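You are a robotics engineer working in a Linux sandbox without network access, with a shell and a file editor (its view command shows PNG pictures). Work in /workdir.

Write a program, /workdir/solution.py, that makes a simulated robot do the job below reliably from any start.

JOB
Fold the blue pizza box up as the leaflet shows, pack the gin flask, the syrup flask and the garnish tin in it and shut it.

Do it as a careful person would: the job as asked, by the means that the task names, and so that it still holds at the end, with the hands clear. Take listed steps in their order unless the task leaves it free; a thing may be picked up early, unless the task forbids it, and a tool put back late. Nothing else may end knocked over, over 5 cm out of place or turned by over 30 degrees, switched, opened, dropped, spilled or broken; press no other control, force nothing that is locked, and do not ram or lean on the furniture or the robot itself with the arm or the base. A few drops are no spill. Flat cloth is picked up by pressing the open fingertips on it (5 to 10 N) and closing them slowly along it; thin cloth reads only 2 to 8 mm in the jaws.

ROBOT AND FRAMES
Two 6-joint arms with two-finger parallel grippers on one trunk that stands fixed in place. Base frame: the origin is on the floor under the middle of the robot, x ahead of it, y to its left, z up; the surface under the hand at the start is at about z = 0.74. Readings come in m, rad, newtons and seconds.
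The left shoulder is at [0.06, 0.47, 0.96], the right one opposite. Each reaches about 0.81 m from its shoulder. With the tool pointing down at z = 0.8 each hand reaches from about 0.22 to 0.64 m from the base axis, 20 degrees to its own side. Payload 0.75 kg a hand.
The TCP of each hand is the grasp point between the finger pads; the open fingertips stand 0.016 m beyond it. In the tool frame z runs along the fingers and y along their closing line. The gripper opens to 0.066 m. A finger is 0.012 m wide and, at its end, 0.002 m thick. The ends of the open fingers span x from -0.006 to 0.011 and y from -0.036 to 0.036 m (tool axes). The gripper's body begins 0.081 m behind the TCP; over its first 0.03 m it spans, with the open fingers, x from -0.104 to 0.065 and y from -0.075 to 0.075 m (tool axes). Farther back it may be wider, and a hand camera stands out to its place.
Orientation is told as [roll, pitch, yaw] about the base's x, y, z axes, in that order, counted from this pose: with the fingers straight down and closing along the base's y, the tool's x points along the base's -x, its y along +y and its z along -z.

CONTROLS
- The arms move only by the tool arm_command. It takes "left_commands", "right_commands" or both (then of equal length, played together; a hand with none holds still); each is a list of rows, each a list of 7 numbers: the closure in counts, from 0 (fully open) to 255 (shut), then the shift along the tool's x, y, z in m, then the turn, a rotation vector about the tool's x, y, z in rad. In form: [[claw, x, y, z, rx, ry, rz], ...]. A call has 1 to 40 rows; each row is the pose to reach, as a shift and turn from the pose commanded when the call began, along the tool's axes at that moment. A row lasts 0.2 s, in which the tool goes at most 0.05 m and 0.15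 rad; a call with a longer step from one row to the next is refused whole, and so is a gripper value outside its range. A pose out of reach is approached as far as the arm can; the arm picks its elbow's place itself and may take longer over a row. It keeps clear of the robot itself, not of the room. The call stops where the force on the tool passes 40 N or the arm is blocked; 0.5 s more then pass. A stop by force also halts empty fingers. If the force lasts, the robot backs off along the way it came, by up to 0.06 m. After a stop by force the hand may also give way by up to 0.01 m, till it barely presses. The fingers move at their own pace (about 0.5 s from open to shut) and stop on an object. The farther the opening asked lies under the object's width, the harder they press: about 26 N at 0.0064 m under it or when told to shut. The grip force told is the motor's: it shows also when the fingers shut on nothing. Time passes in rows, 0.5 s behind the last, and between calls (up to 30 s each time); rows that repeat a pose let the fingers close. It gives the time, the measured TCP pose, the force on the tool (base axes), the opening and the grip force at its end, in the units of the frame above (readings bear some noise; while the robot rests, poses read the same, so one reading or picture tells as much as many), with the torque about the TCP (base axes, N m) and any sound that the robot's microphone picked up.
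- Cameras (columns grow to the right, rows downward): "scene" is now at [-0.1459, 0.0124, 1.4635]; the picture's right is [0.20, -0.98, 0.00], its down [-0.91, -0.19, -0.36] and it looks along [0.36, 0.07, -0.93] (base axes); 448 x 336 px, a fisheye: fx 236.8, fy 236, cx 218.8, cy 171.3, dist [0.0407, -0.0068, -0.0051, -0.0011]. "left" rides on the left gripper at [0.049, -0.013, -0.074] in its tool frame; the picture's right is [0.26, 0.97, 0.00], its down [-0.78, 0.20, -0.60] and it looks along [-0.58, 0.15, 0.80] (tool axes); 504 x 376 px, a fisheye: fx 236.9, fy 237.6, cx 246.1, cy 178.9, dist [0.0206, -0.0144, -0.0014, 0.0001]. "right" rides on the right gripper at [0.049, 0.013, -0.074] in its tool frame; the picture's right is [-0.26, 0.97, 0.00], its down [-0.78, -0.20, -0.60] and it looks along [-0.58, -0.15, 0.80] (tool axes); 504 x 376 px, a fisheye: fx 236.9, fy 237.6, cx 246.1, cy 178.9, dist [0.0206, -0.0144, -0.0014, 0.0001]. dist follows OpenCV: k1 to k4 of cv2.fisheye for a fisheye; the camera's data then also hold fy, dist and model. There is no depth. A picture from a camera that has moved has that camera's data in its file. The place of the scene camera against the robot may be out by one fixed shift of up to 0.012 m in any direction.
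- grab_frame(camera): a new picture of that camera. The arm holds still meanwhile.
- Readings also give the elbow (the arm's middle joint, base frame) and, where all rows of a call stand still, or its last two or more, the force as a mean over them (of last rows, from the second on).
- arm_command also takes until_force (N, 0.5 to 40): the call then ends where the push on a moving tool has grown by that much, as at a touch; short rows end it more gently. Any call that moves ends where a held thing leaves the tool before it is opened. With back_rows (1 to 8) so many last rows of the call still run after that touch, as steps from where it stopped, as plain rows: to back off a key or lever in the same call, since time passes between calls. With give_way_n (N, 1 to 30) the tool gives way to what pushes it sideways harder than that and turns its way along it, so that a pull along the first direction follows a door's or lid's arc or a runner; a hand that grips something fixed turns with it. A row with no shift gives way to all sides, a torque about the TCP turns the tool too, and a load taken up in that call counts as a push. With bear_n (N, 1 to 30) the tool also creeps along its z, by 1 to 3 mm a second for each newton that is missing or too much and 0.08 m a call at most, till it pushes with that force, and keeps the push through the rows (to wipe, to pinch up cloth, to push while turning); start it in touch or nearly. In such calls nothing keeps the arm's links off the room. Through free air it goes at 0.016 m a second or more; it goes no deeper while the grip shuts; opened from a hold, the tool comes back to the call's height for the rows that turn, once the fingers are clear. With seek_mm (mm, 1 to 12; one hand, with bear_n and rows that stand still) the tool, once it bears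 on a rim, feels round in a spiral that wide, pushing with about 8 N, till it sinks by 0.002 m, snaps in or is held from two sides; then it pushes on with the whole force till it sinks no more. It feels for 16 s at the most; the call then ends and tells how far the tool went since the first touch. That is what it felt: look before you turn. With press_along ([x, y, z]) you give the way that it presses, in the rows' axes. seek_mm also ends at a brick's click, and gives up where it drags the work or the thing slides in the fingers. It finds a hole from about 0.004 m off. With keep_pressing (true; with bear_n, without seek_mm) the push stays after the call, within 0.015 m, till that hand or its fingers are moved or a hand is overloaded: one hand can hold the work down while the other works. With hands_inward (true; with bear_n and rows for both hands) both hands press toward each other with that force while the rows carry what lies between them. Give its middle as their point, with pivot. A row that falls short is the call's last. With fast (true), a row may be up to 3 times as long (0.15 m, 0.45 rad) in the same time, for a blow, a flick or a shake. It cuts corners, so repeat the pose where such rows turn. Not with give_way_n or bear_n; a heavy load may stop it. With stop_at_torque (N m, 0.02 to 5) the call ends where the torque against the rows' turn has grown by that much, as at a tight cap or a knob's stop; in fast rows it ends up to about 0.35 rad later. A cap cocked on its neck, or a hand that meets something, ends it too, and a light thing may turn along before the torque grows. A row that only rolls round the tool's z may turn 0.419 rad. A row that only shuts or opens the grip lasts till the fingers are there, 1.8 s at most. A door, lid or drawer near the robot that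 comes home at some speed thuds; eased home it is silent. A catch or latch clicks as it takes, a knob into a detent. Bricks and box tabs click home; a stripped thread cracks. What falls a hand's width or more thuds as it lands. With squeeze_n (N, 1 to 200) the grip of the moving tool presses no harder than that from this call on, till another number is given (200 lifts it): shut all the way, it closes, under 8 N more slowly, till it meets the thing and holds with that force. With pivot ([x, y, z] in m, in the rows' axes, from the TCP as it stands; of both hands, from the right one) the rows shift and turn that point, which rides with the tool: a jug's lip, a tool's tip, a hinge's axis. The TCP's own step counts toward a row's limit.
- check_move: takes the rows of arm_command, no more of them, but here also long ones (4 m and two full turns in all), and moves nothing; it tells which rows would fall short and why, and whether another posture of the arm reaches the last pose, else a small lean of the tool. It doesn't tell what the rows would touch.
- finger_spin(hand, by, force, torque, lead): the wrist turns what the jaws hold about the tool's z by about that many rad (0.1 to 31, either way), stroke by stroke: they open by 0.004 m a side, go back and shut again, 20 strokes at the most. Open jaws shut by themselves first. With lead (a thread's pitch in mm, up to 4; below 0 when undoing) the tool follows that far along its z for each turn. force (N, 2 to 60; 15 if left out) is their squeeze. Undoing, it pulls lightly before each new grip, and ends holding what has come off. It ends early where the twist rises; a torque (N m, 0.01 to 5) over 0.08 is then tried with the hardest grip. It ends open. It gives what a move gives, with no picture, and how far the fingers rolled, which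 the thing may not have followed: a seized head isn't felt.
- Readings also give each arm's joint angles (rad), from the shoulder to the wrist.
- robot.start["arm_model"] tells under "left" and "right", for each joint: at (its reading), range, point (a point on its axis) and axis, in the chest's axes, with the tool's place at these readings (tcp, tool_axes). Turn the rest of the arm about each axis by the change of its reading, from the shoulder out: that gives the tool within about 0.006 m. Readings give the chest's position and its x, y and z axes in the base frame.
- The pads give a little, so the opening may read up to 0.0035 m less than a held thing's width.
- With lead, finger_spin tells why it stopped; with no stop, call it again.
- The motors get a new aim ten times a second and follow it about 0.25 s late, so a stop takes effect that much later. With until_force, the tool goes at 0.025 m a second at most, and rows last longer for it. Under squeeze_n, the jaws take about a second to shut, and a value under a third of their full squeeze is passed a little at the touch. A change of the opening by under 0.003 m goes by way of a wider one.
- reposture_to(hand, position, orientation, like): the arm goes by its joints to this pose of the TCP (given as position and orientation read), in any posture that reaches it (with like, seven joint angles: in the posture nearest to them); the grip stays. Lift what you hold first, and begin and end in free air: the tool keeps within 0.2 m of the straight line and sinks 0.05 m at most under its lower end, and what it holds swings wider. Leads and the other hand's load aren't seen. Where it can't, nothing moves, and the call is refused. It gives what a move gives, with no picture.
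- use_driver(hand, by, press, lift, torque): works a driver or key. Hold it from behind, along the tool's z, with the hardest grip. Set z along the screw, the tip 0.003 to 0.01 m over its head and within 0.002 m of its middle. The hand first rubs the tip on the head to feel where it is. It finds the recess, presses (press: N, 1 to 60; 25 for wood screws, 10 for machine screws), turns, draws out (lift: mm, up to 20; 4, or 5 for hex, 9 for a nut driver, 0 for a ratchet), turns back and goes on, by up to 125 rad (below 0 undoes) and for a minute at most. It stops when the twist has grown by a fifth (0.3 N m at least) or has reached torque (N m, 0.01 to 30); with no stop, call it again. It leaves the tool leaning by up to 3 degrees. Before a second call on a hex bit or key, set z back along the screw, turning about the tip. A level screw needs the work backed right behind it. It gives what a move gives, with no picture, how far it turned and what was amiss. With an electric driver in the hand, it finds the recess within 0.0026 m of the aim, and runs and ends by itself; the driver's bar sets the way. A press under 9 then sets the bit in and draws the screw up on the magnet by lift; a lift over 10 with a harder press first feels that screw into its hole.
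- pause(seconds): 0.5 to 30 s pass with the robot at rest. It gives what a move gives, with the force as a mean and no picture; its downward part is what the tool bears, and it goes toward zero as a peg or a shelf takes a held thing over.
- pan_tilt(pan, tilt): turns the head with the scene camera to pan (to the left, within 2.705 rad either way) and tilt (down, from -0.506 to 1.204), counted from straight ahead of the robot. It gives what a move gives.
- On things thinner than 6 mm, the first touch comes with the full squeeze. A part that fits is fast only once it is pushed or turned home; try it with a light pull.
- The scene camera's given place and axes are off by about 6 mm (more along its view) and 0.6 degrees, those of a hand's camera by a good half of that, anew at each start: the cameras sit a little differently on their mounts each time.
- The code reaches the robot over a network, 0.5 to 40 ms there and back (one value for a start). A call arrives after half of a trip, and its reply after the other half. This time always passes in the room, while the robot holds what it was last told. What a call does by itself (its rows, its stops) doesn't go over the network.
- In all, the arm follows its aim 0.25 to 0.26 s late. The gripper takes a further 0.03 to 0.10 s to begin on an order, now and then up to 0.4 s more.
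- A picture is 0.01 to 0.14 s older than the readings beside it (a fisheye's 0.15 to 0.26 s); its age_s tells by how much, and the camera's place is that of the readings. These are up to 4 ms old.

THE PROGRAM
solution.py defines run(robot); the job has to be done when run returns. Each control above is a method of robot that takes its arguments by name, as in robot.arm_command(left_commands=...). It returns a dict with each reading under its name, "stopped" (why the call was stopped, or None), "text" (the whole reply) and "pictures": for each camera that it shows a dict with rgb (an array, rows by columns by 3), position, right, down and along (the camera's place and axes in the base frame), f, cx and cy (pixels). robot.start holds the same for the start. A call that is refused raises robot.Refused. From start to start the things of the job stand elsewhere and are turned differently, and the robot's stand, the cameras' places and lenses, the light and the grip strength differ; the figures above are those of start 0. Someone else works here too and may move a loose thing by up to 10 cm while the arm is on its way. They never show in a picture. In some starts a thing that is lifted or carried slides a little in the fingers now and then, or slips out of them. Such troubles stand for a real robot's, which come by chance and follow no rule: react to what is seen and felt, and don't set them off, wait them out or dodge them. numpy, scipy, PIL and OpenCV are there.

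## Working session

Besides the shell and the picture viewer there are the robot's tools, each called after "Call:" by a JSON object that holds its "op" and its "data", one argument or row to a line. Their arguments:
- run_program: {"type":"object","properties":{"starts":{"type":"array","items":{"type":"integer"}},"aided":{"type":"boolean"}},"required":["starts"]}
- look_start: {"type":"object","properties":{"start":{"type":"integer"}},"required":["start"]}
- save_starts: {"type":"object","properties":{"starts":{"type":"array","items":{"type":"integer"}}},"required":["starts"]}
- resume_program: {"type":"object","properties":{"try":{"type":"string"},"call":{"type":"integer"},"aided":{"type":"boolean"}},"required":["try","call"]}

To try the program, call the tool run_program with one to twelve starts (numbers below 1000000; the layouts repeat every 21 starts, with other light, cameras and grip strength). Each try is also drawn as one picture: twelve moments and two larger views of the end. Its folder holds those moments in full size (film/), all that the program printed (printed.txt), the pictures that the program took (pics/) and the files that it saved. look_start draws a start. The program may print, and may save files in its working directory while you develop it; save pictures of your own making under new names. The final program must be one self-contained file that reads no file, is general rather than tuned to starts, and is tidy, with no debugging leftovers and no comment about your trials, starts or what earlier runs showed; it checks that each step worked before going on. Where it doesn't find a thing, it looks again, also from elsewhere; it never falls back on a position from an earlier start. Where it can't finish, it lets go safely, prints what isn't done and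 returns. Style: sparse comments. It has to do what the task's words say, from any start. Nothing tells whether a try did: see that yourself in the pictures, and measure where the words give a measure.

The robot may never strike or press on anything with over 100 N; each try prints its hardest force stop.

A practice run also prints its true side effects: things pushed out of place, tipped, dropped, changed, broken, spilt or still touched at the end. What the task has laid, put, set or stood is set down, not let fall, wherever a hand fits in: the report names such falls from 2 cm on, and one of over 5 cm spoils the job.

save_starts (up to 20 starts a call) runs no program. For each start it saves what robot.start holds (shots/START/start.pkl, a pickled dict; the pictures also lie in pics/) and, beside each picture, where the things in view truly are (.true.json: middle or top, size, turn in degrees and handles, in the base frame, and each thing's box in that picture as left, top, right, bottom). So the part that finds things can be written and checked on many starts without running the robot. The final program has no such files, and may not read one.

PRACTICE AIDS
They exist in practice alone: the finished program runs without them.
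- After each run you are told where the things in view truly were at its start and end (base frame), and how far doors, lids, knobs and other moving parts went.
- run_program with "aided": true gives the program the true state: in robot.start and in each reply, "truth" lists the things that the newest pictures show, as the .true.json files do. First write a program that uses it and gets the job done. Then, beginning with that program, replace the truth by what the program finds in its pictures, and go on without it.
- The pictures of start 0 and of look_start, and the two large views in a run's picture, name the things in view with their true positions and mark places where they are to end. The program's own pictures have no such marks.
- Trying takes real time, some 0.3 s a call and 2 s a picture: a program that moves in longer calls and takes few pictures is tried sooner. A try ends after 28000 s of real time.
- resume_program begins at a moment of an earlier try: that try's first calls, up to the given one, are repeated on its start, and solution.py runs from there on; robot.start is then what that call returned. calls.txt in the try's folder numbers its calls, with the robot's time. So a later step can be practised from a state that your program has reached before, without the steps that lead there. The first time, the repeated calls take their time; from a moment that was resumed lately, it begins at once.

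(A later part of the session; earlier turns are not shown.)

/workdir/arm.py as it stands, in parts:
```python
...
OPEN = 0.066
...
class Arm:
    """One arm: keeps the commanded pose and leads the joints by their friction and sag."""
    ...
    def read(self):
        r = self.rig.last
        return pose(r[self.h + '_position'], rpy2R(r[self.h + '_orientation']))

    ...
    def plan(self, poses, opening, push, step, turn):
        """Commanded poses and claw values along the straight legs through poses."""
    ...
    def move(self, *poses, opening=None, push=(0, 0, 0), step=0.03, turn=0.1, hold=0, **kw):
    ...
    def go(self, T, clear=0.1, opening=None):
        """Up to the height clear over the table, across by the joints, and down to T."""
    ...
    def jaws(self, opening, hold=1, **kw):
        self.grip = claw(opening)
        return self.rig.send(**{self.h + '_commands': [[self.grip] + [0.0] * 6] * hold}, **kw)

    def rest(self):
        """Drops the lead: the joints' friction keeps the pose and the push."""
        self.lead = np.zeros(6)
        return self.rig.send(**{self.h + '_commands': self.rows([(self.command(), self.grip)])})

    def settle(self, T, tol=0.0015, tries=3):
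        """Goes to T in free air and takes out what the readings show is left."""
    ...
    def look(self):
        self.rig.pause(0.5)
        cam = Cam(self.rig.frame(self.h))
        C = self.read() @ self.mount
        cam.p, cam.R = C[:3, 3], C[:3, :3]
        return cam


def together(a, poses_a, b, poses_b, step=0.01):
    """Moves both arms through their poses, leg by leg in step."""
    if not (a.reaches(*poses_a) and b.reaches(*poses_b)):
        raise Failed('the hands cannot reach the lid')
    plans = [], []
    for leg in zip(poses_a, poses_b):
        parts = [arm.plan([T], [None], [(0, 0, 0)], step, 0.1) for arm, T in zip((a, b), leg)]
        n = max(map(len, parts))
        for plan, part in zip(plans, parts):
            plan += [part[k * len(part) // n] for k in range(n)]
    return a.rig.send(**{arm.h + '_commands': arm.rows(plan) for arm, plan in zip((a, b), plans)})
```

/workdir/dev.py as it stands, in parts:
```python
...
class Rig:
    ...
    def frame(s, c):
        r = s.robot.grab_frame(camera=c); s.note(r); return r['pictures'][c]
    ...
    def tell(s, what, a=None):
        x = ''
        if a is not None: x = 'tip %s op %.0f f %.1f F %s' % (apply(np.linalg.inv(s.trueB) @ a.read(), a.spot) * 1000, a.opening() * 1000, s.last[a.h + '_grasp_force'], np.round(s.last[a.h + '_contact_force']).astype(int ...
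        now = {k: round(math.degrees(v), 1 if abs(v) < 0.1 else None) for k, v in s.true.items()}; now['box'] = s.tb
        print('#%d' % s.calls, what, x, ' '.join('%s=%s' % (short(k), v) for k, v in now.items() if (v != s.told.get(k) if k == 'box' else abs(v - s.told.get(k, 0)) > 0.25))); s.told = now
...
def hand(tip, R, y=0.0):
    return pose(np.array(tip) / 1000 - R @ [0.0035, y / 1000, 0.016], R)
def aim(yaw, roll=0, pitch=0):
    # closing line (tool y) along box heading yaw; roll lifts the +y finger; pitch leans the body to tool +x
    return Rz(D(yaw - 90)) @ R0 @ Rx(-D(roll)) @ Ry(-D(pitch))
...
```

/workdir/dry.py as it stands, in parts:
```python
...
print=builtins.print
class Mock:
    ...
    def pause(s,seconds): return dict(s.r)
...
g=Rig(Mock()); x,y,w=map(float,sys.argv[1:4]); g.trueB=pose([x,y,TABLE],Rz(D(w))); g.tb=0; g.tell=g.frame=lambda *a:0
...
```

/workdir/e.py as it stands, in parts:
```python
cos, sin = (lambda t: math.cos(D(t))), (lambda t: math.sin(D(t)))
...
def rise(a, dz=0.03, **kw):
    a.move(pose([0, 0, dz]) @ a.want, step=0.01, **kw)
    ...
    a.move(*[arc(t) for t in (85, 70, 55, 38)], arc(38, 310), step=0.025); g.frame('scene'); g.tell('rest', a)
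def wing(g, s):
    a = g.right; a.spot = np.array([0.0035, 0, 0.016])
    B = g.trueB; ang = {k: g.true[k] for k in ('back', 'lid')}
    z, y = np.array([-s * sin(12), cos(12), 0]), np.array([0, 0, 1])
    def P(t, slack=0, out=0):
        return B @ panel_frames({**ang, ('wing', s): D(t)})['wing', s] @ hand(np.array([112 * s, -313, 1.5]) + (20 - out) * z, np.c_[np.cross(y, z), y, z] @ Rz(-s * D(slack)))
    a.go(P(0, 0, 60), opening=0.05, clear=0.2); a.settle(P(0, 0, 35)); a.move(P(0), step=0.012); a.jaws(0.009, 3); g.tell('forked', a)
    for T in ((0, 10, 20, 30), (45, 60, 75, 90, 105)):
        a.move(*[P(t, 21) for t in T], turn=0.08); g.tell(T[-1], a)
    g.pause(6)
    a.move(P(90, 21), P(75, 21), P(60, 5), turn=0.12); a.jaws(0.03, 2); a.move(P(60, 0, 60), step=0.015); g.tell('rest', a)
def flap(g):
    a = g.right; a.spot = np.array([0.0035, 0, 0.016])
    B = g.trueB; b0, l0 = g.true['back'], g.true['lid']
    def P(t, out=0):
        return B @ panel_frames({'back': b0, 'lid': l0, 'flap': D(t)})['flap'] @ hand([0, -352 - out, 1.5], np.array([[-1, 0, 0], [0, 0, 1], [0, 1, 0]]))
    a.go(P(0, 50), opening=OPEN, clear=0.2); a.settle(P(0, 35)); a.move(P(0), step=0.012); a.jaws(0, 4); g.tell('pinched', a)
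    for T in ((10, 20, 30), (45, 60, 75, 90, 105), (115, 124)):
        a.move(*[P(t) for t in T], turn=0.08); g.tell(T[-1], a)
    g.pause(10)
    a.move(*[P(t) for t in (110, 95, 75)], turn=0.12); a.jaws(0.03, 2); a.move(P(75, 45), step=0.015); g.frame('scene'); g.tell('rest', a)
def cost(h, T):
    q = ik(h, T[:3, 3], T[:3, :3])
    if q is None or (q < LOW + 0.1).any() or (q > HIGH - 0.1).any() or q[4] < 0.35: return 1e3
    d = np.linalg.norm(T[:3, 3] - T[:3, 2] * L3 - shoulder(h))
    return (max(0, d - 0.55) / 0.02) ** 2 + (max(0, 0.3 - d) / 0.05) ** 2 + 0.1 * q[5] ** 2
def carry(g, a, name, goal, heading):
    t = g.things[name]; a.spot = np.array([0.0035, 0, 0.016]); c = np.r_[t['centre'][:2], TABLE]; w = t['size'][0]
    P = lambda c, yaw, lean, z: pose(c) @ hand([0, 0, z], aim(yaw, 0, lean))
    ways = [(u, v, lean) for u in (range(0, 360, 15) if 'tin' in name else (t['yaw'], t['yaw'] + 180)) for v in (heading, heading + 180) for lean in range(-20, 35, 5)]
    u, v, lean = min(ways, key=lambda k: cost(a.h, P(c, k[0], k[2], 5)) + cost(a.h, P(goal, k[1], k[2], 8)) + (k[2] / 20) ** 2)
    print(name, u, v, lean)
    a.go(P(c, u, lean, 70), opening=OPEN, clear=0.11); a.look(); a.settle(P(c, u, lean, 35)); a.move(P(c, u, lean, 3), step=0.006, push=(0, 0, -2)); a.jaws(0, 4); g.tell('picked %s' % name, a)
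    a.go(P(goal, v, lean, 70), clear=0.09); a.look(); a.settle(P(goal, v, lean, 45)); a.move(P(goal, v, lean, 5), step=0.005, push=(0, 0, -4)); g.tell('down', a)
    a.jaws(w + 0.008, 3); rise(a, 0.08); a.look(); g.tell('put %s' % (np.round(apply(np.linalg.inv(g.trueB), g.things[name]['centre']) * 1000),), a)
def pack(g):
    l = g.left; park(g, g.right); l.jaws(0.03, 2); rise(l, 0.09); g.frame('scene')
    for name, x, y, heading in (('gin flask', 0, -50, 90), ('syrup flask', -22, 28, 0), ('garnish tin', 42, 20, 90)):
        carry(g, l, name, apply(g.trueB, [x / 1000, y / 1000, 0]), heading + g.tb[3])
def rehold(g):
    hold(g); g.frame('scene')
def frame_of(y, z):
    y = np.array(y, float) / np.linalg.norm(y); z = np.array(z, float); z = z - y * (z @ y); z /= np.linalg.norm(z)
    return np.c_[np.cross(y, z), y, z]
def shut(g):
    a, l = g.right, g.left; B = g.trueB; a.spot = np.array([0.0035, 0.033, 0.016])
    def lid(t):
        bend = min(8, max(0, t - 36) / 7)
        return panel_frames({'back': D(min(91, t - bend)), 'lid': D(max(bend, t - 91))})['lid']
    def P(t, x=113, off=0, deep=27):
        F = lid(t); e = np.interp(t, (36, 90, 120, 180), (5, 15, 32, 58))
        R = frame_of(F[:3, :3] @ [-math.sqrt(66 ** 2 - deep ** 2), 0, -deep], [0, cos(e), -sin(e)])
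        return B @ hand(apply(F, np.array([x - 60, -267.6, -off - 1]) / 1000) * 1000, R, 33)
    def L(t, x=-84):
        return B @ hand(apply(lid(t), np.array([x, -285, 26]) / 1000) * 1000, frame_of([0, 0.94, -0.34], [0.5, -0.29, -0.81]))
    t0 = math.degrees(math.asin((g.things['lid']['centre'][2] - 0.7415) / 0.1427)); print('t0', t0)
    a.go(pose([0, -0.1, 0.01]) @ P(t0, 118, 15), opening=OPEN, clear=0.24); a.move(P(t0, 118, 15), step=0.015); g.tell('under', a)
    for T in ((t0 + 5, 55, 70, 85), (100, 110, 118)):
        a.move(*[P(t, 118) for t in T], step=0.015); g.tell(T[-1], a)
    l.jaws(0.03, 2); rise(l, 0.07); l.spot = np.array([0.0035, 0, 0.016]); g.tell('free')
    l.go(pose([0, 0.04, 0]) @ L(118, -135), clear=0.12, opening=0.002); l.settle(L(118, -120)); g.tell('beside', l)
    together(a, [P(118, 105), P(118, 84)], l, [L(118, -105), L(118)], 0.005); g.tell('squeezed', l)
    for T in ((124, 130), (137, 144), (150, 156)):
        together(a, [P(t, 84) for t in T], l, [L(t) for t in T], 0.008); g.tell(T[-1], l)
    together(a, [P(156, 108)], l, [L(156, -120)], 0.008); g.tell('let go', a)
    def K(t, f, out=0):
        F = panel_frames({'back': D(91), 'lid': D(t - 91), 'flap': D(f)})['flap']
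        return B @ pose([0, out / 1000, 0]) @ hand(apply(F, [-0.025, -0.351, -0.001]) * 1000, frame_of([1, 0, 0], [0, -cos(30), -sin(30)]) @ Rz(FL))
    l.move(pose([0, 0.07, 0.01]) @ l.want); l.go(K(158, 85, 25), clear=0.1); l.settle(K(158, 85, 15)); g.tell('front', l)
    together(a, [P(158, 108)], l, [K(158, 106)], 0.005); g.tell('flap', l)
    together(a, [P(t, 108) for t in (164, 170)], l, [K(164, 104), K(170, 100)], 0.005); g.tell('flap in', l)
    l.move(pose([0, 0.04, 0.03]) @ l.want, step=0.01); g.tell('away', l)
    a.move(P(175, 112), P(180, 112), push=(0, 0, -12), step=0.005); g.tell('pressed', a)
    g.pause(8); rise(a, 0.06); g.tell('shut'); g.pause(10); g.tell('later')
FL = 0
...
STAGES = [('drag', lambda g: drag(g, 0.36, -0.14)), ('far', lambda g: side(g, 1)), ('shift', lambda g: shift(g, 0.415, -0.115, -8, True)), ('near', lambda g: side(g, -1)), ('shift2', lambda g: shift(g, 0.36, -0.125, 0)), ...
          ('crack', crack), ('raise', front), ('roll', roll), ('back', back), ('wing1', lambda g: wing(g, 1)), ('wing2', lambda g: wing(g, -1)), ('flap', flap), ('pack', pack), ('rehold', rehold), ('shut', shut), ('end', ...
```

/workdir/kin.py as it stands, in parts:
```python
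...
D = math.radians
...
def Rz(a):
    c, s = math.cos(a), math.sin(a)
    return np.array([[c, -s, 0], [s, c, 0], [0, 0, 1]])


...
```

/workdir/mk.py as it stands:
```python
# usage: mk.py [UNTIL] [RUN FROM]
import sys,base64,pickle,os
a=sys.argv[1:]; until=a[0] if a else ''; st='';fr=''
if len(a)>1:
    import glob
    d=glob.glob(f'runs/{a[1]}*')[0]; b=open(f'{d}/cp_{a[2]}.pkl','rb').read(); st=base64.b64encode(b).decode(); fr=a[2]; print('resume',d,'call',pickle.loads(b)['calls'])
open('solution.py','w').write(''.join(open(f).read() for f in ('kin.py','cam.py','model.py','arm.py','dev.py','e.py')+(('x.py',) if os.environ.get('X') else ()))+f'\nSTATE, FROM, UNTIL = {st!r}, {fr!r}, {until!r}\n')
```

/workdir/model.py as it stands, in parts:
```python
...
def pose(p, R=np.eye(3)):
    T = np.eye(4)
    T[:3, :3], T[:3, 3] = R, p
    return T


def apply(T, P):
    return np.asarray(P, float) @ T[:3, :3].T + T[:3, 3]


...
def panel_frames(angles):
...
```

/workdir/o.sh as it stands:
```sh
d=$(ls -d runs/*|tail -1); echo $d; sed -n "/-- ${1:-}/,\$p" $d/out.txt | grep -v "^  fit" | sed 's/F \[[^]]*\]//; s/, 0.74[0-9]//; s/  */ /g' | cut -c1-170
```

```bash
cd /workdir && python3 - <<'EOF'
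s=open('e.py').read()
i=s.index("def pack(g):"); j=s.index("def rehold")
s=s[:i]+'''def pack(g):
    l = g.left; g.right.go(pose([0.36, -0.42, 1.0], aim(0, 0, 0)), clear=0.24, opening=OPEN)
    l.move(pose([0, 0.015, 0]) @ l.want, step=0.008); l.jaws(0.03, 2); rise(l, 0.09); g.frame('scene')
    for name, x, y in (('garnish tin', 0, -52), ('syrup flask', 30, 28), ('gin flask', -30, 28)):
        carry(g, l, name, apply(g.trueB, [x / 1000, y / 1000, 0]), g.tb[3])
'''+s[j:]
s=s.replace("for lean in range(-20, 35, 5)]","for lean in range(-15, 35, 5)]").replace("q[4] < 0.35","q[4] < 0.25")
open('e.py','w').write(s)
EOF
python3 mk.py end 061 pack
```

```text
resume runs/061_start12 call 297
```

Call:
{"op": "resume_program", "data": {
  "try": "061_start12",
  "call": 297,
  "aided": true
}}

```text
start 12: the program ran to its end; ended at 760 s after 97 calls; force stops 0; side effects: kit lid is still touched; picture: runs/063_start12/film.png
truly, at the start (base frame, m): blue pizza box middle [0.321, -0.162, 0.741], turned 170.0 degrees; gin flask middle [0.354, 0.23, 0.751], turned 14.0 degrees; blue pizza box inside top [0.32, -0.164, 0.743], turned 170.0 degrees; syrup flask middle [0.596, 0.126, 0.751], turned 80.0 degrees; garnish tin middle [0.452, 0.112, 0.752], turned 22.0 degrees; blue pizza box front wall middle [0.342, -0.041, 0.741], turned to -0.0 degrees (shut 90.0, open 0.0); blue pizza box inner wall middle [0.352, 0.015, 0.741], turned to 0.0 degrees (shut 90.0, open 0.0); blue pizza box wall top middle [0.347, -0.013, 0.741], turned to -0.0 degrees (shut 90.0, open 0.0); blue pizza box left side middle [0.436, -0.182, 0.741], turned to 0.0 degrees (shut 90.0, open 0.0); blue pizza box right side middle [0.205, -0.142, 0.741], turned to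 -0.0 degrees (shut 90.0, open 0.0); blue pizza box left front ear middle [0.457, -0.062, 0.741], turned to -0.0 degrees (shut 90.0, open 0.0); blue pizza box right front ear middle [0.227, -0.021, 0.741], turned to -0.0 degrees (shut 90.0, open 0.0); blue pizza box back wall middle [0.299, -0.282, 0.741], turned to -0.0 degrees (shut 90.0, open 0.0); blue pizza box left back ear middle [0.415, -0.302, 0.741], turned to 0.0 degrees (shut 90.0, open 0.0); blue pizza box right back ear middle [0.184, -0.262, 0.741], turned to 0.0 degrees (shut 90.0, open 0.0); blue pizza box lid middle [0.279, -0.398, 0.741], turned to 0.0 degrees (shut 90.0, open 0.0)
truly, at the end (base frame, m): blue pizza box middle [0.37, -0.041, 0.741], turned -170.0 degrees; gin flask middle [0.434, 0.002, 0.754], turned 9.0 degrees; blue pizza box inside top [0.37, -0.043, 0.743], turned -170.0 degrees; syrup flask middle [0.569, 0.031, 0.751], turned 83.0 degrees; garnish tin middle [0.444, -0.084, 0.755], turned -3.0 degrees; blue pizza box left lid wing middle [0.48, -0.051, 0.842], turned to 10.6 degrees (shut 90.0, open 0.0); blue pizza box lid flap middle [0.36, 0.02, 0.887], turned to 58.7 degrees (shut 90.0, open 0.0); blue pizza box wall top middle [0.354, 0.051, 0.793], turned to 80.6 degrees (shut 90.0, open 0.0); blue pizza box left side middle [0.461, -0.026, 0.767], turned to 88.8 degrees (shut 90.0, open 0.0); blue pizza box front wall middle [0.354, 0.054, 0.767], turned to 89.5 degrees (shut 90.0, open 0.0); blue pizza box inner wall middle [0.355, 0.047, 0.768], turned to 98.5 degrees (shut 90.0, open 0.0); blue pizza box lid middle [0.375, -0.073, 0.844], turned to 67.9 degrees (shut 90.0, open 0.0); blue pizza box left back ear middle [0.448, -0.123, 0.768], turned to 88.6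 degrees (shut 90.0, open 0.0); blue pizza box back wall middle [0.387, -0.142, 0.767], turned to 77.3 degrees (shut 90.0, open 0.0); blue pizza box right side middle [0.279, -0.056, 0.767], turned to 89.5 degrees (shut 90.0, open 0.0); blue pizza box right lid wing middle [0.269, -0.087, 0.844], turned to 6.7 degrees (shut 90.0, open 0.0)
truly, parts that move: blue pizza box front wall turns from 90 (shut) to 0 (open) degrees: -0 at the start, -0 to 90 on the way, 89.5 at the end; blue pizza box inner wall turns from 90 (shut) to 0 (open) degrees: 0 at the start, 0 to 99.5 on the way, 98.5 at the end; blue pizza box wall top turns from 90 (shut) to 0 (open) degrees: -0 at the start, -0 to 81.4 on the way, 80.6 at the end; blue pizza box left side turns from 90 (shut) to 0 (open) degrees: 0 at the start, 0 to 90.1 on the way, 88.8 at the end; blue pizza box right side turns from 90 (shut) to 0 (open) degrees: -0 at the start, -0 to 91.1 on the way, 89.5 at the end; blue pizza box left front ear turns from 90 (shut) to 0 (open) degrees: -0 at the start, -0 to -0 on the way, -0 at the end; blue pizza box right front ear turns from 90 (shut) to 0 (open) degrees: -0 at the start, -0 to -0 on the way, -0 at the end; blue pizza box back wall turns from 90 (shut) to 0 (open) degrees: -0 at the start, -0 to 91.5 on the way, 77.3 at the end
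```

```bash
cd /workdir && sh o.sh pack
```

```text
runs/063_start12
-- pack call 297 t 600
garnish tin 30 -1.0 30
#311 picked garnish tin tip [ 80.6 164.2 2. ] op 46 f 32.6 inner=98 back=35 lid=-1.0 box=(0.371, -0.046, -1.0, 0)
#319 down tip [ 0.4 -52.6 5.5] op 46 f 32.6 
#323 put [ 5. -50. 15.] tip [ 1.1 -52.8 90.7] op 56 f 0.1 
syrup flask 80.0 -1.0 25
#330 picked syrup flask tip [221.6 170.3 4.4] op 0 f 25.8 
#336 down tip [26.4 31. 1.7] op 0 f 25.5 box=(0.372, -0.047, -1.0, 0)
#340 put [178. 91. 11.] tip [12.9 32.7 82.9] op 48 f 0.1 back=34 lid=-1.7 box=(0.386, -0.051, -3.0, 0)
gin flask 14.0 -3.0 10
#349 picked gin flask tip [-47.8 275.9 3.3] op 40 f 32.8 
#356 down tip [-31.8 30.8 5. ] op 40 f 33.2 
#360 put [-29. 36. 14.] tip [-27.7 28.5 87.3] op 48 f 0.1 box=(0.385, -0.051, -3.0, 0)
-- rehold call 360 t 682
#365 hold tip [ 6.2 85.6 23.4] op 8 f 32.7 inner=99
-- shut call 366 t 690
t0 32.417842310082996
#368 under tip [ 59.5 -251.9 80.8] op 66 f 0.0 
#369 85 tip [ 60.8 -123.7 168.8] op 66 f 0.4 back=78 e+-=89 e--=89 lid=4.2 box=(0.386, -0.051, -3.0, 0)
#370 118 tip [ 62.6 -46.7 159.8] op 66 f 0.0 back=90 e+-=90 lid=23
#372 free inner=98
#376 beside tip [-115. -2.8 162.8] op 3 f 0.0 e--=90 lid=18 flap=69 box=(0.38, -0.045, 3.0, 0)
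#377 squeezed tip [-77.2 -13.4 164.1] op 2 f 0.2 lid=17 box=(0.375, -0.04, 4.0, 0)
#378 130 tip [-78.4 9. 142. ] op 2 f 0.0 lid=26 flap=68 box=(0.378, -0.037, 6.0, 0)
#379 144 tip [-78.1 31.4 117.4] op 2 f 0.0 lid=39 box=(0.382, -0.039, 8.0, 1)
#380 156 tip [-76.8 42.6 88.7] op 2 f 0.1 s+=89 back=91 e+-=106 lid=49 w+=44 w-=47 flap=79 box=(0.384, -0.039, 9.0, 2)
#381 let go tip [ 46.9 -15.8 109.2] op 66 f 0.5 s+=88 e+-=103 lid=51 w+=41 w-=43 flap=72 box=(0.389, -0.035, 9.0, 0)
#387 front tip [-11.7 88.3 105.9] op 3 f 0.0 s+=89 back=90 e+-=90 lid=52 w+=40 w-=42 box=(0.39, -0.035, 9.0, 0)
#388 flap tip [-11.4 69.5 99.3] op 3 f 0.0 w+=39 w-=41 flap=83 box=(0.391, -0.034, 10.0, 0)
#389 flap in tip [-15. 75. 64.3] op 3 f 0.1 s+=88 back=91 e+-=104 lid=60 w+=26 w-=30 flap=73 box=(0.392, -0.034, 10.0, 3)
#390 away tip [ -7.7 114.9 95.4] op 3 f 0.1 lid=61 w+=24 w-=29 box=(0.392, -0.034, 10.0, 4)
#391 pressed tip [69.4 -3.5 72.3] op 66 f 0.0 s-=90 back=92 e+-=118 lid=80 w+=-1.1 w-=-3.0 flap=69 box=(0.386, -0.036, 0.772, 9.0, 20)
#393 shut s+=89 back=79 e+-=89 lid=68 w+=11 w-=7 flap=59 box=(0.37, -0.041, 10.0, 0)
#394 later back=77
-- end call 394 t 760
```

```bash
cd /workdir && ls runs/063_start12/film; sed -n '366,395p' runs/063_start12/calls.txt | cut -c1-100
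```

```text
00_600s.png
01_600s.png
02_600s.png
03_609s.png
04_641s.png
05_641s.png
06_675s.png
07_675s.png
08_690s.png
09_729s.png
10_729s.png
11_760s.png
366 689.5 s grab_frame
367 697.7 s arm_command
368 699.6 s arm_command
369 702.6 s arm_command
370 704.5 s arm_command
371 705.7 s arm_command
372 707.6 s arm_command
373 709.7 s arm_command
374 710.9 s arm_command
375 711.6 s arm_command
376 712.3 s arm_command
377 714.5 s arm_command
378 715.8 s arm_command
379 717.6 s arm_command
380 718.9 s arm_command
381 720.4 s arm_command
382 721.6 s arm_command
383 729.2 s arm_command
384 729.9 s arm_command
385 730.6 s arm_command
386 731.3 s arm_command
387 732.1 s arm_command
388 733.6 s arm_command
389 735.7 s arm_command
390 737.3 s arm_command
391 739.0 s arm_command
392 747.5 s pause
393 749.2 s arm_command
394 759.8 s pause
```

View /workdir/runs/063_start12/film.png

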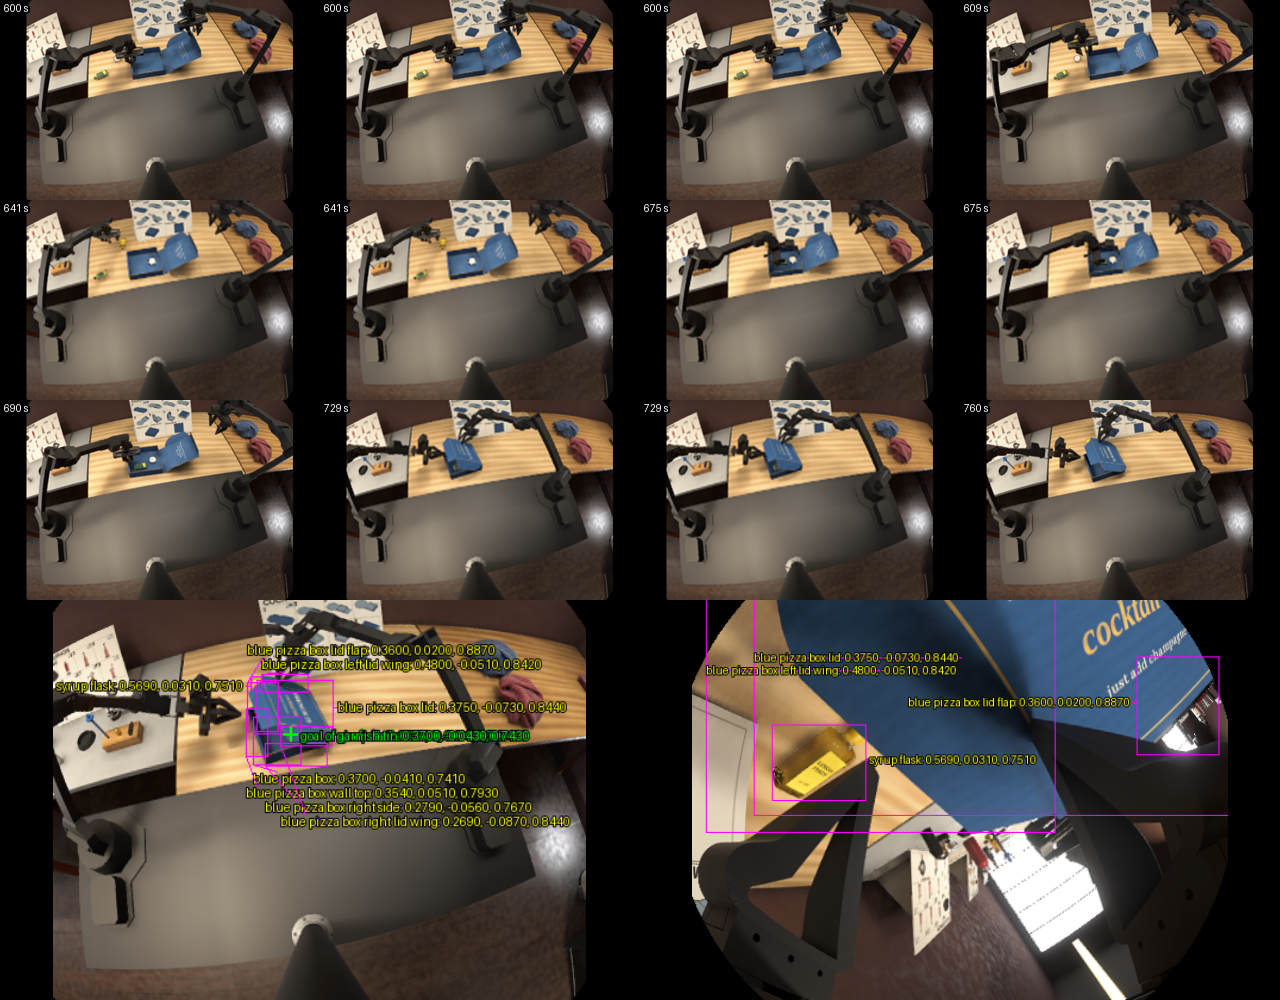

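```bash
cd /workdir
python3 - <<'EOF'
s=open('e.py').read()
i=s.index("def wing(g, s):"); j=s.index("def flap(g)")
s=s[:i]+'''def swing(g, yaw):
    l = g.left; c = apply(g.trueB, [0, 0.093, 0])
    M = pose(c) @ pose([0, 0, 0], Rz(D(yaw - g.tb[3]))) @ pose(-c)
    l.move(M @ l.want, turn=0.04, push=(0, 0, -4)); l.rest(); g.frame('scene'); g.tell('swung')
def lid_angles(g):
    return {'back': math.asin((g.things['lid']['centre'][2] - 0.7415) / 0.1427) - 0.64 * g.true['lid'], 'lid': g.true['lid']}
def wing(g, s):
    a = g.right; a.spot = np.array([0.0035, 0, 0.016])
    swing(g, -3 if s > 0 else 10)
    B = g.trueB; ang = lid_angles(g)
    z, y = np.array([-s * sin(12), cos(12), 0]), np.array([0, 0, 1]); R = np.c_[np.cross(y, z), y, z]
    def P(t, slack=0, out=0):
        return B @ panel_frames({**ang, ('wing', s): D(t)})['wing', s] @ hand(np.array([112 * s, -313, 1.5]) + (20 - out) * z, R @ Rz(-s * D(slack)))
    def Q(x, top, w, out=0):
        return B @ panel_frames(ang)['lid'] @ hand(np.array([x * s, -288, top - w / 2]) - out * z, R)
    a.go(P(0, 0, 60), opening=0.05, clear=0.2); a.settle(P(0, 0, 35)); a.look(); a.move(P(0), step=0.012); a.jaws(0.009, 3); g.tell('forked', a)
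    a.move(*[P(t, 21) for t in (0, 10, 20, 30, 45, 60, 75, 90, 105)], turn=0.08); g.tell(105, a)
    g.pause(5)
    a.move(P(90, 21), P(75, 21), P(60, 5), turn=0.12); a.jaws(0.03, 2); a.move(P(60, 0, 60), step=0.015); g.tell('rest', a)
    a.move(Q(126, 26, 44, 60), opening=0.044); a.settle(Q(126, 26, 44, 35)); a.look(); a.move(Q(126, 26, 44), step=0.012); g.tell('beside', a)
    a.move(Q(105, 30, 44), Q(92, 33, 44), step=0.006); a.look(); g.tell('swept', a)
    a.move(Q(80, 32, 36), Q(70, 27, 29), opening=[0.036, 0.028], step=0.004); a.look(); g.tell('swept', a)
    a.move(Q(63, 18, 18), opening=0.017, step=0.004, hold=2); a.look(); g.tell('squeezed', a)
    g.pause(10); g.tell('held', a)
    a.move(Q(72, 29, 32), Q(90, 34, 44), Q(108, 32, 44), opening=[0.032, 0.044, 0.044], step=0.006); a.move(Q(108, 32, 44, 60), step=0.015); a.look(); g.tell('rest', a)
'''+s[j:]
s=s.replace("    B = g.trueB; b0, l0 = g.true['back'], g.true['lid']\n","    swing(g, 0)\n    B = g.trueB; b0, l0 = lid_angles(g).values()\n")
s=s.replace("a.go(P(0, 50), opening=OPEN, clear=0.2); a.settle(P(0, 35));","a.go(P(0, 50), opening=OPEN, clear=0.2); a.settle(P(0, 35)); a.look();")
s=s.replace("    a.go(P(c, u, lean, 70), opening=OPEN, clear=0.11); a.look();","""    a.go(P(c, u, lean, 70), opening=OPEN, clear=0.11); a.look(); g.frame('scene')
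    if np.linalg.norm(c[:2] - g.things[name]['centre'][:2]) > 0.005: return carry(g, a, name, goal, heading)
   """)
s=s.replace("a.move(P(c, u, lean, 3), step=0.006, push=(0, 0, -2))","a.move(P(c, u, lean, 6), step=0.006)").replace("a.move(P(goal, v, lean, 5), step=0.005, push=(0, 0, -4))","a.move(P(goal, v, lean, 8), step=0.005, push=(0, 0, -4))").replace("a.jaws(w + 0.008, 3)","a.jaws(w + 0.006, 3)")
i=s.index("def shut(g):"); j=s.index("FL = 0")
s=s[:i]+'''def shut(g):
    a, l = g.right, g.left; B = g.trueB; a.spot = np.array([0.0035, 0, 0.016])
    def lid(t):
        bend = min(6, max(0, t - 36) / 7)
        return panel_frames({'back': D(min(90, t - bend)), 'lid': D(max(bend, t - 90))})['lid']
    def P(t, off=0):
        e = np.interp(t, (36, 90, 120, 180), (5, 15, 32, 58))
        return B @ hand(apply(lid(t), np.array([0, -267.6, -off - 4]) / 1000) * 1000, frame_of([-1, 0, 0], [0, cos(e), -sin(e)]))
    t0 = math.degrees(sum(lid_angles(g).values())); print('t0', t0)
    a.go(pose([0, -0.1, 0.01]) @ P(t0, 15), opening=OPEN, clear=0.24); a.look(); a.move(P(t0, 15), step=0.015); g.tell('under', a)
    for T in ((t0 + 5, 55, 70, 85), (100, 110, 116)):
        a.move(*[P(t) for t in T], step=0.015); g.tell(T[-1], a)
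    def K(t, f, out=0):
        F = panel_frames({'back': D(89), 'lid': D(t - 89), 'flap': D(f)})['flap']
        return B @ pose([0, out / 1000, 0]) @ hand(apply(F, [0, -0.351, -0.001]) * 1000, frame_of([1, 0, 0], [0, -cos(25), -sin(25)]) @ Rz(FL))
    l.jaws(0.03, 2); rise(l, 0.05); l.spot = np.array([0.0035, 0, 0.016]); l.move(pose([0, 0.06, 0]) @ l.want); g.tell('free')
    l.go(K(160, 70, 50), clear=0.08, opening=0.002); l.look()
    for T in ((124, 130), (137, 144), (150, 156), (160,)):
        a.move(*[P(t) for t in T], step=0.008); l.look(); g.frame('scene'); g.tell(T[-1], a)
    l.settle(K(160, 70, 12)); l.move(K(160, 108), step=0.005); l.look(); g.tell('flap', l)
    together(a, [P(t) for t in (165, 170)], l, [K(165, 106), K(170, 100)], 0.005); l.look(); g.tell('flap in', l)
    l.move(pose([0, 0.04, 0.02]) @ l.want, step=0.01); l.look(); g.tell('away', l)
    a.move(P(175), P(180), push=(0, 0, -12), step=0.005); l.look(); g.tell('pressed', a)
    g.pause(10); rise(a, 0.06); g.frame('scene'); g.tell('shut'); g.pause(20); l.look(); g.frame('scene'); g.tell('later')
'''+s[j:]
open('e.py','w').write(s)
s=open('dry.py').read()
s=s.replace("g.tb=0;","g.tb=(0,0,0,w); Arm.look=lambda a:0;")
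open('dry.py','w').write(s)
EOF
python3 dry.py 0.37 -0.06 0 back wing1 wing2 flap shut | tail -13; python3 mk.py end 058 wing1
```

```text
wing1 ok 
   left 0.529 [ 1.02  0.85  1.22 -0.21  1.05  1.07] [ 1.02  0.85  1.22 -0.21  1.05  1.07]
   right 0.503 [-0.15  0.33  1.38  0.8   1.01 -2.75] [ 0.03  0.72  1.97  0.97  1.57 -0.49]
wing2 ok 
   left 0.535 [ 1.02  0.87  1.17 -0.21  1.1   1.24] [ 1.02  0.87  1.17 -0.21  1.1   1.24]
   right 0.246 [-0.48 -0.28  2.5   0.93  0.87 -1.39] [0.04 0.11 2.86 1.51 1.17 1.48]
flap ok 
   left 0.535 [ 1.02  0.87  1.17 -0.21  1.1   1.24] [ 1.02  0.87  1.17 -0.21  1.1   1.24]
   right 0.462 [-0.36  0.03  1.6  -0.71  1.01 -0.86] [0.82 0.68 2.2  1.01 1.85 1.01]
t0 34.000000000000014
shut ok 
   left 0.539 [ 0.56  0.53  1.15 -0.22  0.81 -2.55] [1.02 0.87 2.03 1.92 1.2  1.24]
   right 0.455 [-0.46  0.31  1.64  0.61  0.58 -2.93] [ 0.8   0.76  2.22  1.65  1.63 -1.18]
resume runs/058_start12 call 253
```

Call:
{"op": "resume_program", "data": {
  "try": "058_start12",
  "call": 253,
  "aided": true
}}

```text
start 12: the program ran to its end; ended at 706 s after 128 calls; force stops 0; side effects: none; picture: runs/064_start12/film.png
truly, at the start (base frame, m): blue pizza box middle [0.321, -0.162, 0.741], turned 170.0 degrees; gin flask middle [0.354, 0.23, 0.751], turned 14.0 degrees; blue pizza box inside top [0.32, -0.164, 0.743], turned 170.0 degrees; syrup flask middle [0.596, 0.126, 0.751], turned 80.0 degrees; garnish tin middle [0.452, 0.112, 0.752], turned 22.0 degrees; blue pizza box front wall middle [0.342, -0.041, 0.741], turned to -0.0 degrees (shut 90.0, open 0.0); blue pizza box inner wall middle [0.352, 0.015, 0.741], turned to 0.0 degrees (shut 90.0, open 0.0); blue pizza box wall top middle [0.347, -0.013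, 0.741], turned to -0.0 degrees (shut 90.0, open 0.0); blue pizza box left side middle [0.436, -0.182, 0.741], turned to 0.0 degrees (shut 90.0, open 0.0); blue pizza box right side middle [0.205, -0.142, 0.741], turned to -0.0 degrees (shut 90.0, open 0.0); blue pizza box left front ear middle [0.457, -0.062, 0.741], turned to -0.0 degrees (shut 90.0, open 0.0); blue pizza box right front ear middle [0.227, -0.021, 0.741], turned to -0.0 degrees (shut 90.0, open 0.0); blue pizza box back wall middle [0.299, -0.282, 0.741], turned to -0.0 degrees (shut 90.0, open 0.0); blue pizza box left back ear middle [0.415, -0.302, 0.741], turned to 0.0 degrees (shut 90.0, open 0.0); blue pizza box right back ear middle [0.184, -0.262, 0.741], turned to 0.0 degrees (shut 90.0, open 0.0); blue pizza box lid middle [0.279, -0.398, 0.741], turned to 0.0 degrees (shut 90.0, open 0.0)
truly, at the end (base frame, m): blue pizza box middle [0.366, -0.048, 0.741], turned 178.0 degrees; gin flask middle [0.354, 0.23, 0.751], turned 14.0 degrees; blue pizza box inside top [0.366, -0.05, 0.743], turned 178.0 degrees; syrup flask middle [0.569, 0.031, 0.751], turned 83.0 degrees; garnish tin middle [0.371, -0.092, 0.755], turned -13.0 degrees; blue pizza box lid flap middle [0.355, -0.334, 0.891], turned to 73.2 degrees (shut 90.0, open 0.0); blue pizza box left side middle [0.458, -0.052, 0.767], turned to 90.0 degrees (shut 90.0, open 0.0); blue pizza box lid middle [0.358, -0.264, 0.82], turned to -1.2 degrees (shut 90.0, open 0.0); blue pizza box wall top middle [0.37, 0.045, 0.793], turned to 80.8 degrees (shut 90.0, open 0.0); blue pizza box inner wall middle [0.37, 0.041, 0.768], turned to 98.3 degrees (shut 90.0, open 0.0); blue pizza box left lid wing middle [0.46, -0.263, 0.834],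 turned to 42.8 degrees (shut 90.0, open 0.0); blue pizza box right lid wing middle [0.259, -0.254, 0.836], turned to 54.3 degrees (shut 90.0, open 0.0); charger holder middle [0.62, 0.455, 0.777], turned -90.0 degrees; blue pizza box left back ear middle [0.425, -0.146, 0.767], turned to 85.7 degrees (shut 90.0, open 0.0); blue pizza box back wall middle [0.362, -0.166, 0.756], turned to 34.3 degrees (shut 90.0, open 0.0); siphon spout middle [0.492, 0.48, 0.778], turned -90.0 degrees
truly, parts that move: blue pizza box front wall turns from 90 (shut) to 0 (open) degrees: -0 at the start, -0 to 90.4 on the way, 89.5 at the end; blue pizza box inner wall turns from 90 (shut) to 0 (open) degrees: 0 at the start, 0 to 99.5 on the way, 98.3 at the end; blue pizza box wall top turns from 90 (shut) to 0 (open) degrees: -0 at the start, -0 to 81.2 on the way, 80.8 at the end; blue pizza box left side turns from 90 (shut) to 0 (open) degrees: 0 at the start, 0 to 90.2 on the way, 90 at the end; blue pizza box right side turns from 90 (shut) to 0 (open) degrees: -0 at the start, -0 to 91.1 on the way, 91 at the end; blue pizza box left front ear turns from 90 (shut) to 0 (open) degrees: -0 at the start, -0 to -0 on the way, -0 at the end; blue pizza box right front ear turns from 90 (shut) to 0 (open) degrees: -0 at the start, -0 to 89.6 on the way, 89.6 at the end; blue pizza box back wall turns from 90 (shut) to 0 (open) degrees: -0 at the start, -0 to 37.5 on the way, 34.3 at the end
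```

```bash
cd /workdir && sh o.sh wing1
```

```text
runs/064_start12
-- wing1 call 253 t 506
#256 swung back=35 e--=87 lid=-1.1 box=(0.364, -0.062, -2.0, 0)
#265 forked tip [ 113.9 -253.1 116.9] op 10 f 0.0 back=37 e--=88 box=(0.364, -0.062, -3.0, 0)
#266 105 tip [ 75.7 -242.7 137.8] op 11 f 9.0 e--=87 lid=-1.5 w+=95 box=(0.367, -0.063, -1.0, 1)
 STOP 268 stopped in row 8 (right hand): the held thing left the tool; the commanded pose is now the measured one
#271 rest tip [ 101.2 -287.6 171.2] op 30 f 0.0 back=35 lid=-1.2 w+=54 box=(0.365, -0.063, -2.0, 0)
#278 beside tip [ 126.2 -251.4 113.6] op 44 f 0.0 
#281 swept tip [ 93.4 -246.9 121.4] op 44 f 0.0 box=(0.365, -0.063, -2.0, 1)
#284 swept tip [ 86.3 -243.2 124.6] op 28 f 0.3 back=38 e--=88 box=(0.361, -0.063, -4.0, 1)
#287 squeezed tip [ 92.2 -246.4 121.8] op 18 f 1.3 inner=100 back=37 e--=87 lid=-0.7 w+=40 box=(0.358, -0.062, -6.0, 1)
#288 held tip [ 91.4 -246.2 122.1] op 18 f 1.5 inner=99 box=(0.358, -0.062, -6.0, 0)
#292 rest tip [ 133.7 -292.9 154.1] op 44 f 0.0 w+=43 box=(0.361, -0.063, -4.0, 1)
-- wing2 call 292 t 569
#295 swung box=(0.384, -0.065, 10.0, 1)
#304 forked tip [-107.8 -259.7 112.9] op 8 f 0.1 back=36 box=(0.385, -0.064, 10.0, 1)
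#305 105 tip [ -88.2 -248.3 129.8] op 11 f 3.9 lid=-2.1 w-=96 flap=-2.6 box=(0.387, -0.063, 11.0, 1)
 STOP 307 stopped in row 10 (right hand): the held thing left the tool; the commanded pose is now the measured one
#310 rest tip [-112.8 -289.1 172.9] op 30 f 0.1 lid=-1.6 w-=54 flap=-1.5 box=(0.388, -0.063, 12.0, 1)
#318 beside tip [-142. -248.4 113.9] op 44 f 0.0 box=(0.389, -0.063, 12.0, 1)
#321 swept tip [-114. -244.3 119. ] op 44 f 0.1 lid=-1.3 w-=68 box=(0.392, -0.062, 13.0, 1)
#324 swept tip [-105.7 -242.1 118. ] op 28 f 0.0 back=33 w-=81 box=(0.396, -0.061, 15.0, 1)
#327 squeezed tip [-104.9 -242.2 116.5] op 17 f 0.0 back=31 e+-=85 w-=82 box=(0.398, -0.061, 16.0, 1)
#328 held tip [-103.7 -243. 116.7] op 17 f 0.0 back=32 box=(0.398, -0.06, 16.0, 1)
#332 rest tip [-151.8 -288.4 155. ] op 44 f 0.0 back=37 e+-=86 w-=54 box=(0.393, -0.062, 14.0, 1)
-- flap call 332 t 633
#335 swung box=(0.368, -0.062, -1.0, 0)
#344 pinched tip [ -0.8 -304.9 146.5] op 2 f 33.2 flap=-2.1 box=(0.368, -0.063, -1.0, 0)
#345 30 tip [ 3.9 -298.7 158.3] op 2 f 32.9 lid=0.2 flap=24 box=(0.366, -0.064, -1.0, 1)
#346 105 tip [ 13.4 -271.7 150.5] op 2 f 33.0 lid=0.5 flap=104 box=(0.363, -0.065, -2.0, 1)
#347 124 tip [ 14. -266.5 143.6] op 2 f 33.3 back=32 flap=124 box=(0.363, -0.066, -2.0, 1)
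#352 rest tip [ 10.2 -268.3 200.5] op 30 f 0.0 back=33 lid=-0.6 flap=73 box=(0.364, -0.065, -2.0, 1)
-- pack call 352 t 667
garnish tin 30 -2.0 30
#367 picked garnish tin tip [ 84.2 159.8 11.2] op 46 f 33.0 inner=98 back=34 lid=-1.2 box=(0.366, -0.048, -2.0, 0)
#373 down tip [ 0.9 -53. 11.9] op 46 f 33.3 box=(0.366, -0.049, -2.0, 0)
#377 put [ 7. -44. 15.] tip [ 5.1 -52.8 90.5] op 54 f 0.0 box=(0.366, -0.048, -2.0, 0)
syrup flask 80.0 -2.0 25
syrup flask 83.0 -2.0 15
FAILED the left hand cannot get to [0.6 0. 0.8]
```

```bash
cd /workdir
python3 - <<'EOF'
s=open('arm.py').read()
s=s.replace("def together(a, poses_a, b, poses_b, step=0.01):","def together(a, poses_a, b, poses_b, step=0.01, pushes=((0, 0, 0), (0, 0, 0))):")
s=s.replace("[arm.plan([T], [None], [(0, 0, 0)], step, 0.1) for arm, T in zip((a, b), leg)]","[arm.plan([T], [None], [F], step, 0.1) for arm, T, F in zip((a, b), leg, pushes)]")
open('arm.py','w').write(s)
s=open('e.py').read()
i=s.index("    a.move(Q(126, 26, 44, 60)"); j=s.index("def flap(g)")
s=s[:i]+s[j:]
i=s.index("    def Q(x, top, w, out=0):"); j=s.index("    a.go(P(0, 0, 60), opening=0.05")
s=s[:i]+s[j:]
i=s.index("def shut(g):"); j=s.index("FL = 0")
s=s[:i]+'''def lid_at(t):
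    bend = min(6, max(0, t - 36) / 7)
    return panel_frames({'back': D(min(90, t - bend)), 'lid': D(max(bend, t - 90))})['lid']
def corner(B, t, x, off=0, deep=27):
    F = lid_at(t); e = np.interp(t, (36, 90, 120, 180), (5, 15, 32, 58))
    R = frame_of(F[:3, :3] @ [-math.sqrt(66 ** 2 - deep ** 2), 0, -deep], [0, cos(e), -sin(e)])
    return B @ hand(apply(F, np.array([x - 60, -267.6, -off - 1]) / 1000) * 1000, R, 33)
def beside(B, t, x):
    return B @ hand(apply(lid_at(t), np.array([x, -275, 25]) / 1000) * 1000, frame_of([0, 0.92, -0.39], [0.75, -0.25, -0.6]))
def total(g):
    g.frame('scene'); return math.degrees(g.true['lid']) + 90
def lift(g):
    a, l = g.right, g.left; B = g.trueB; a.spot = np.array([0.0035, 0.033, 0.016])
    t0 = math.degrees(sum(lid_angles(g).values())); print('t0', t0)
    a.go(pose([0, -0.1, 0.01]) @ corner(B, t0, 118, 15), opening=OPEN, clear=0.24); a.look(); a.move(corner(B, t0, 118, 15), step=0.015); g.tell('under', a)
    for T in ((t0 + 5, 55, 70, 85), (100, 110)):
        a.move(*[corner(B, t, 118) for t in T], step=0.015); g.tell(T[-1], a)
    l.jaws(0.03, 2); rise(l, 0.05); l.spot = np.array([0.0035, 0, 0.016]); l.move(pose([-0.12, 0.06, 0.03]) @ l.want); g.frame('scene'); g.tell('free')
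    l.go(pose([0, 0.08, 0]) @ beside(B, 120, -135), clear=0.12, opening=0.002); l.look()
    a.move(corner(B, 116, 118), corner(B, 122, 118), step=0.01); a.look(); l.look(); g.frame('scene'); g.tell(122, a)
def tuck(g):
    a, l = g.right, g.left; B = g.trueB; t0 = total(g); d = 122 - t0
    l.move(beside(B, t0, -135)); l.settle(beside(B, t0, -122)); l.look(); g.tell('beside', l)
    F = B[:3, :3] @ [7, 0, 0]
    together(a, [corner(B, 122, 106)], l, [beside(B, t0, -106)], 0.005)
    together(a, [corner(B, 122, 76)], l, [beside(B, t0, -76)], 0.004, (-F, F)); a.look(); l.look(); g.tell('squeezed', l); g.tell('', a)
    for T in ((126, 132), (139, 146)):
        together(a, [corner(B, t + d, 76) for t in T], l, [beside(B, t, -76) for t in T], 0.006, (-F, F)); a.look(); l.look(); g.tell(T[-1], l)
    together(a, [corner(B, 146 + d, 104)], l, [beside(B, 146, -120)], 0.008); a.look(); l.look(); g.tell('let go', a); g.d = d
def shut(g):
    a, l = g.right, g.left; B = g.trueB; d = g.d
    def K(t, f, out=0):
        F = panel_frames({'back': D(89), 'lid': D(t - 89), 'flap': D(f)})['flap']
        return B @ pose([0, out / 1000, 0]) @ hand(apply(F, [0, -0.351, -0.001]) * 1000, frame_of([1, 0, 0], [0, -cos(25), -sin(25)]) @ Rz(FL))
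    l.move(pose([-0.01, 0.17, 0.02]) @ l.want); l.go(K(160, 70, 50), clear=0.1); l.look()
    a.move(*[corner(B, t + d, 104) for t in (153, 160)], step=0.008); l.look(); t = total(g); g.tell(160, a); B = g.trueB
    l.settle(K(t, 70, 12)); l.move(K(t, 108), step=0.005, push=(0, -4, 0)); l.look(); g.tell('flap', l)
    together(a, [corner(B, t + d, 104) for t in (166, 171)], l, [K(166, 106), K(171, 100)], 0.005, ((0, 0, -6), (0, -4, 0))); l.look(); g.tell('flap in', l)
    l.move(pose([0, 0.04, 0.02]) @ l.want, step=0.01); l.look(); g.tell('away', l)
    a.move(corner(B, 176, 108), corner(B, 180, 112), push=(0, 0, -14), step=0.005); l.look(); g.tell('pressed', a)
    g.pause(10); rise(a, 0.08); g.frame('scene'); g.tell('shut'); g.pause(20); l.look(); g.frame('scene'); g.tell('later')
'''+s[j:]
s=s.replace("('shut', shut)","('lift', lift), ('tuck', tuck), ('shut', shut)")
open('e.py','w').write(s)
EOF
SET="g.true['lid']=D(0)
def total(g): return g.true.pop('tt',119) if 'x' not in g.things and not g.things.update(x=1) else 160" python3 dry.py 0.385 -0.05 0 back lift tuck shut | tail -11; python3 mk.py end 063 rehold
```

```text
   right 0.520 [-0.48 -0.08  1.28 -0.    0.91 -1.18] [0.9  0.6  2.28 1.33 1.63 1.53]
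t0 34.000000000000014
lift ok 
   left 0.534 [ 1.02  0.38  1.18 -1.23  0.9   1.09] [ 1.5   0.85  1.89 -0.2   1.17  2.52]
   right 0.554 [-0.28  0.78  1.03  1.06  1.45 -2.85] [ 0.44  0.89  1.61  1.27  1.75 -1.65]
tuck ok 
   left 0.490 [ 1.37  0.6   1.45 -1.29  0.8   2.25] [ 1.51  0.62  1.69 -1.1   0.98  2.54]
   right 0.563 [ 0.44  0.76  0.95  0.94  1.28 -1.75] [ 0.56  0.97  1.3   1.09  1.42 -1.38]
shut ok 
   left 0.410 [ 0.52  0.16  1.85 -1.51  0.8  -2.54] [1.45 0.71 2.39 1.87 0.92 2.89]
   right 0.584 [ 0.57  0.99  0.74  0.73  1.28 -1.24] [ 0.59  1.11  0.89  0.87  1.41 -0.97]
resume runs/063_start12 call 360
```

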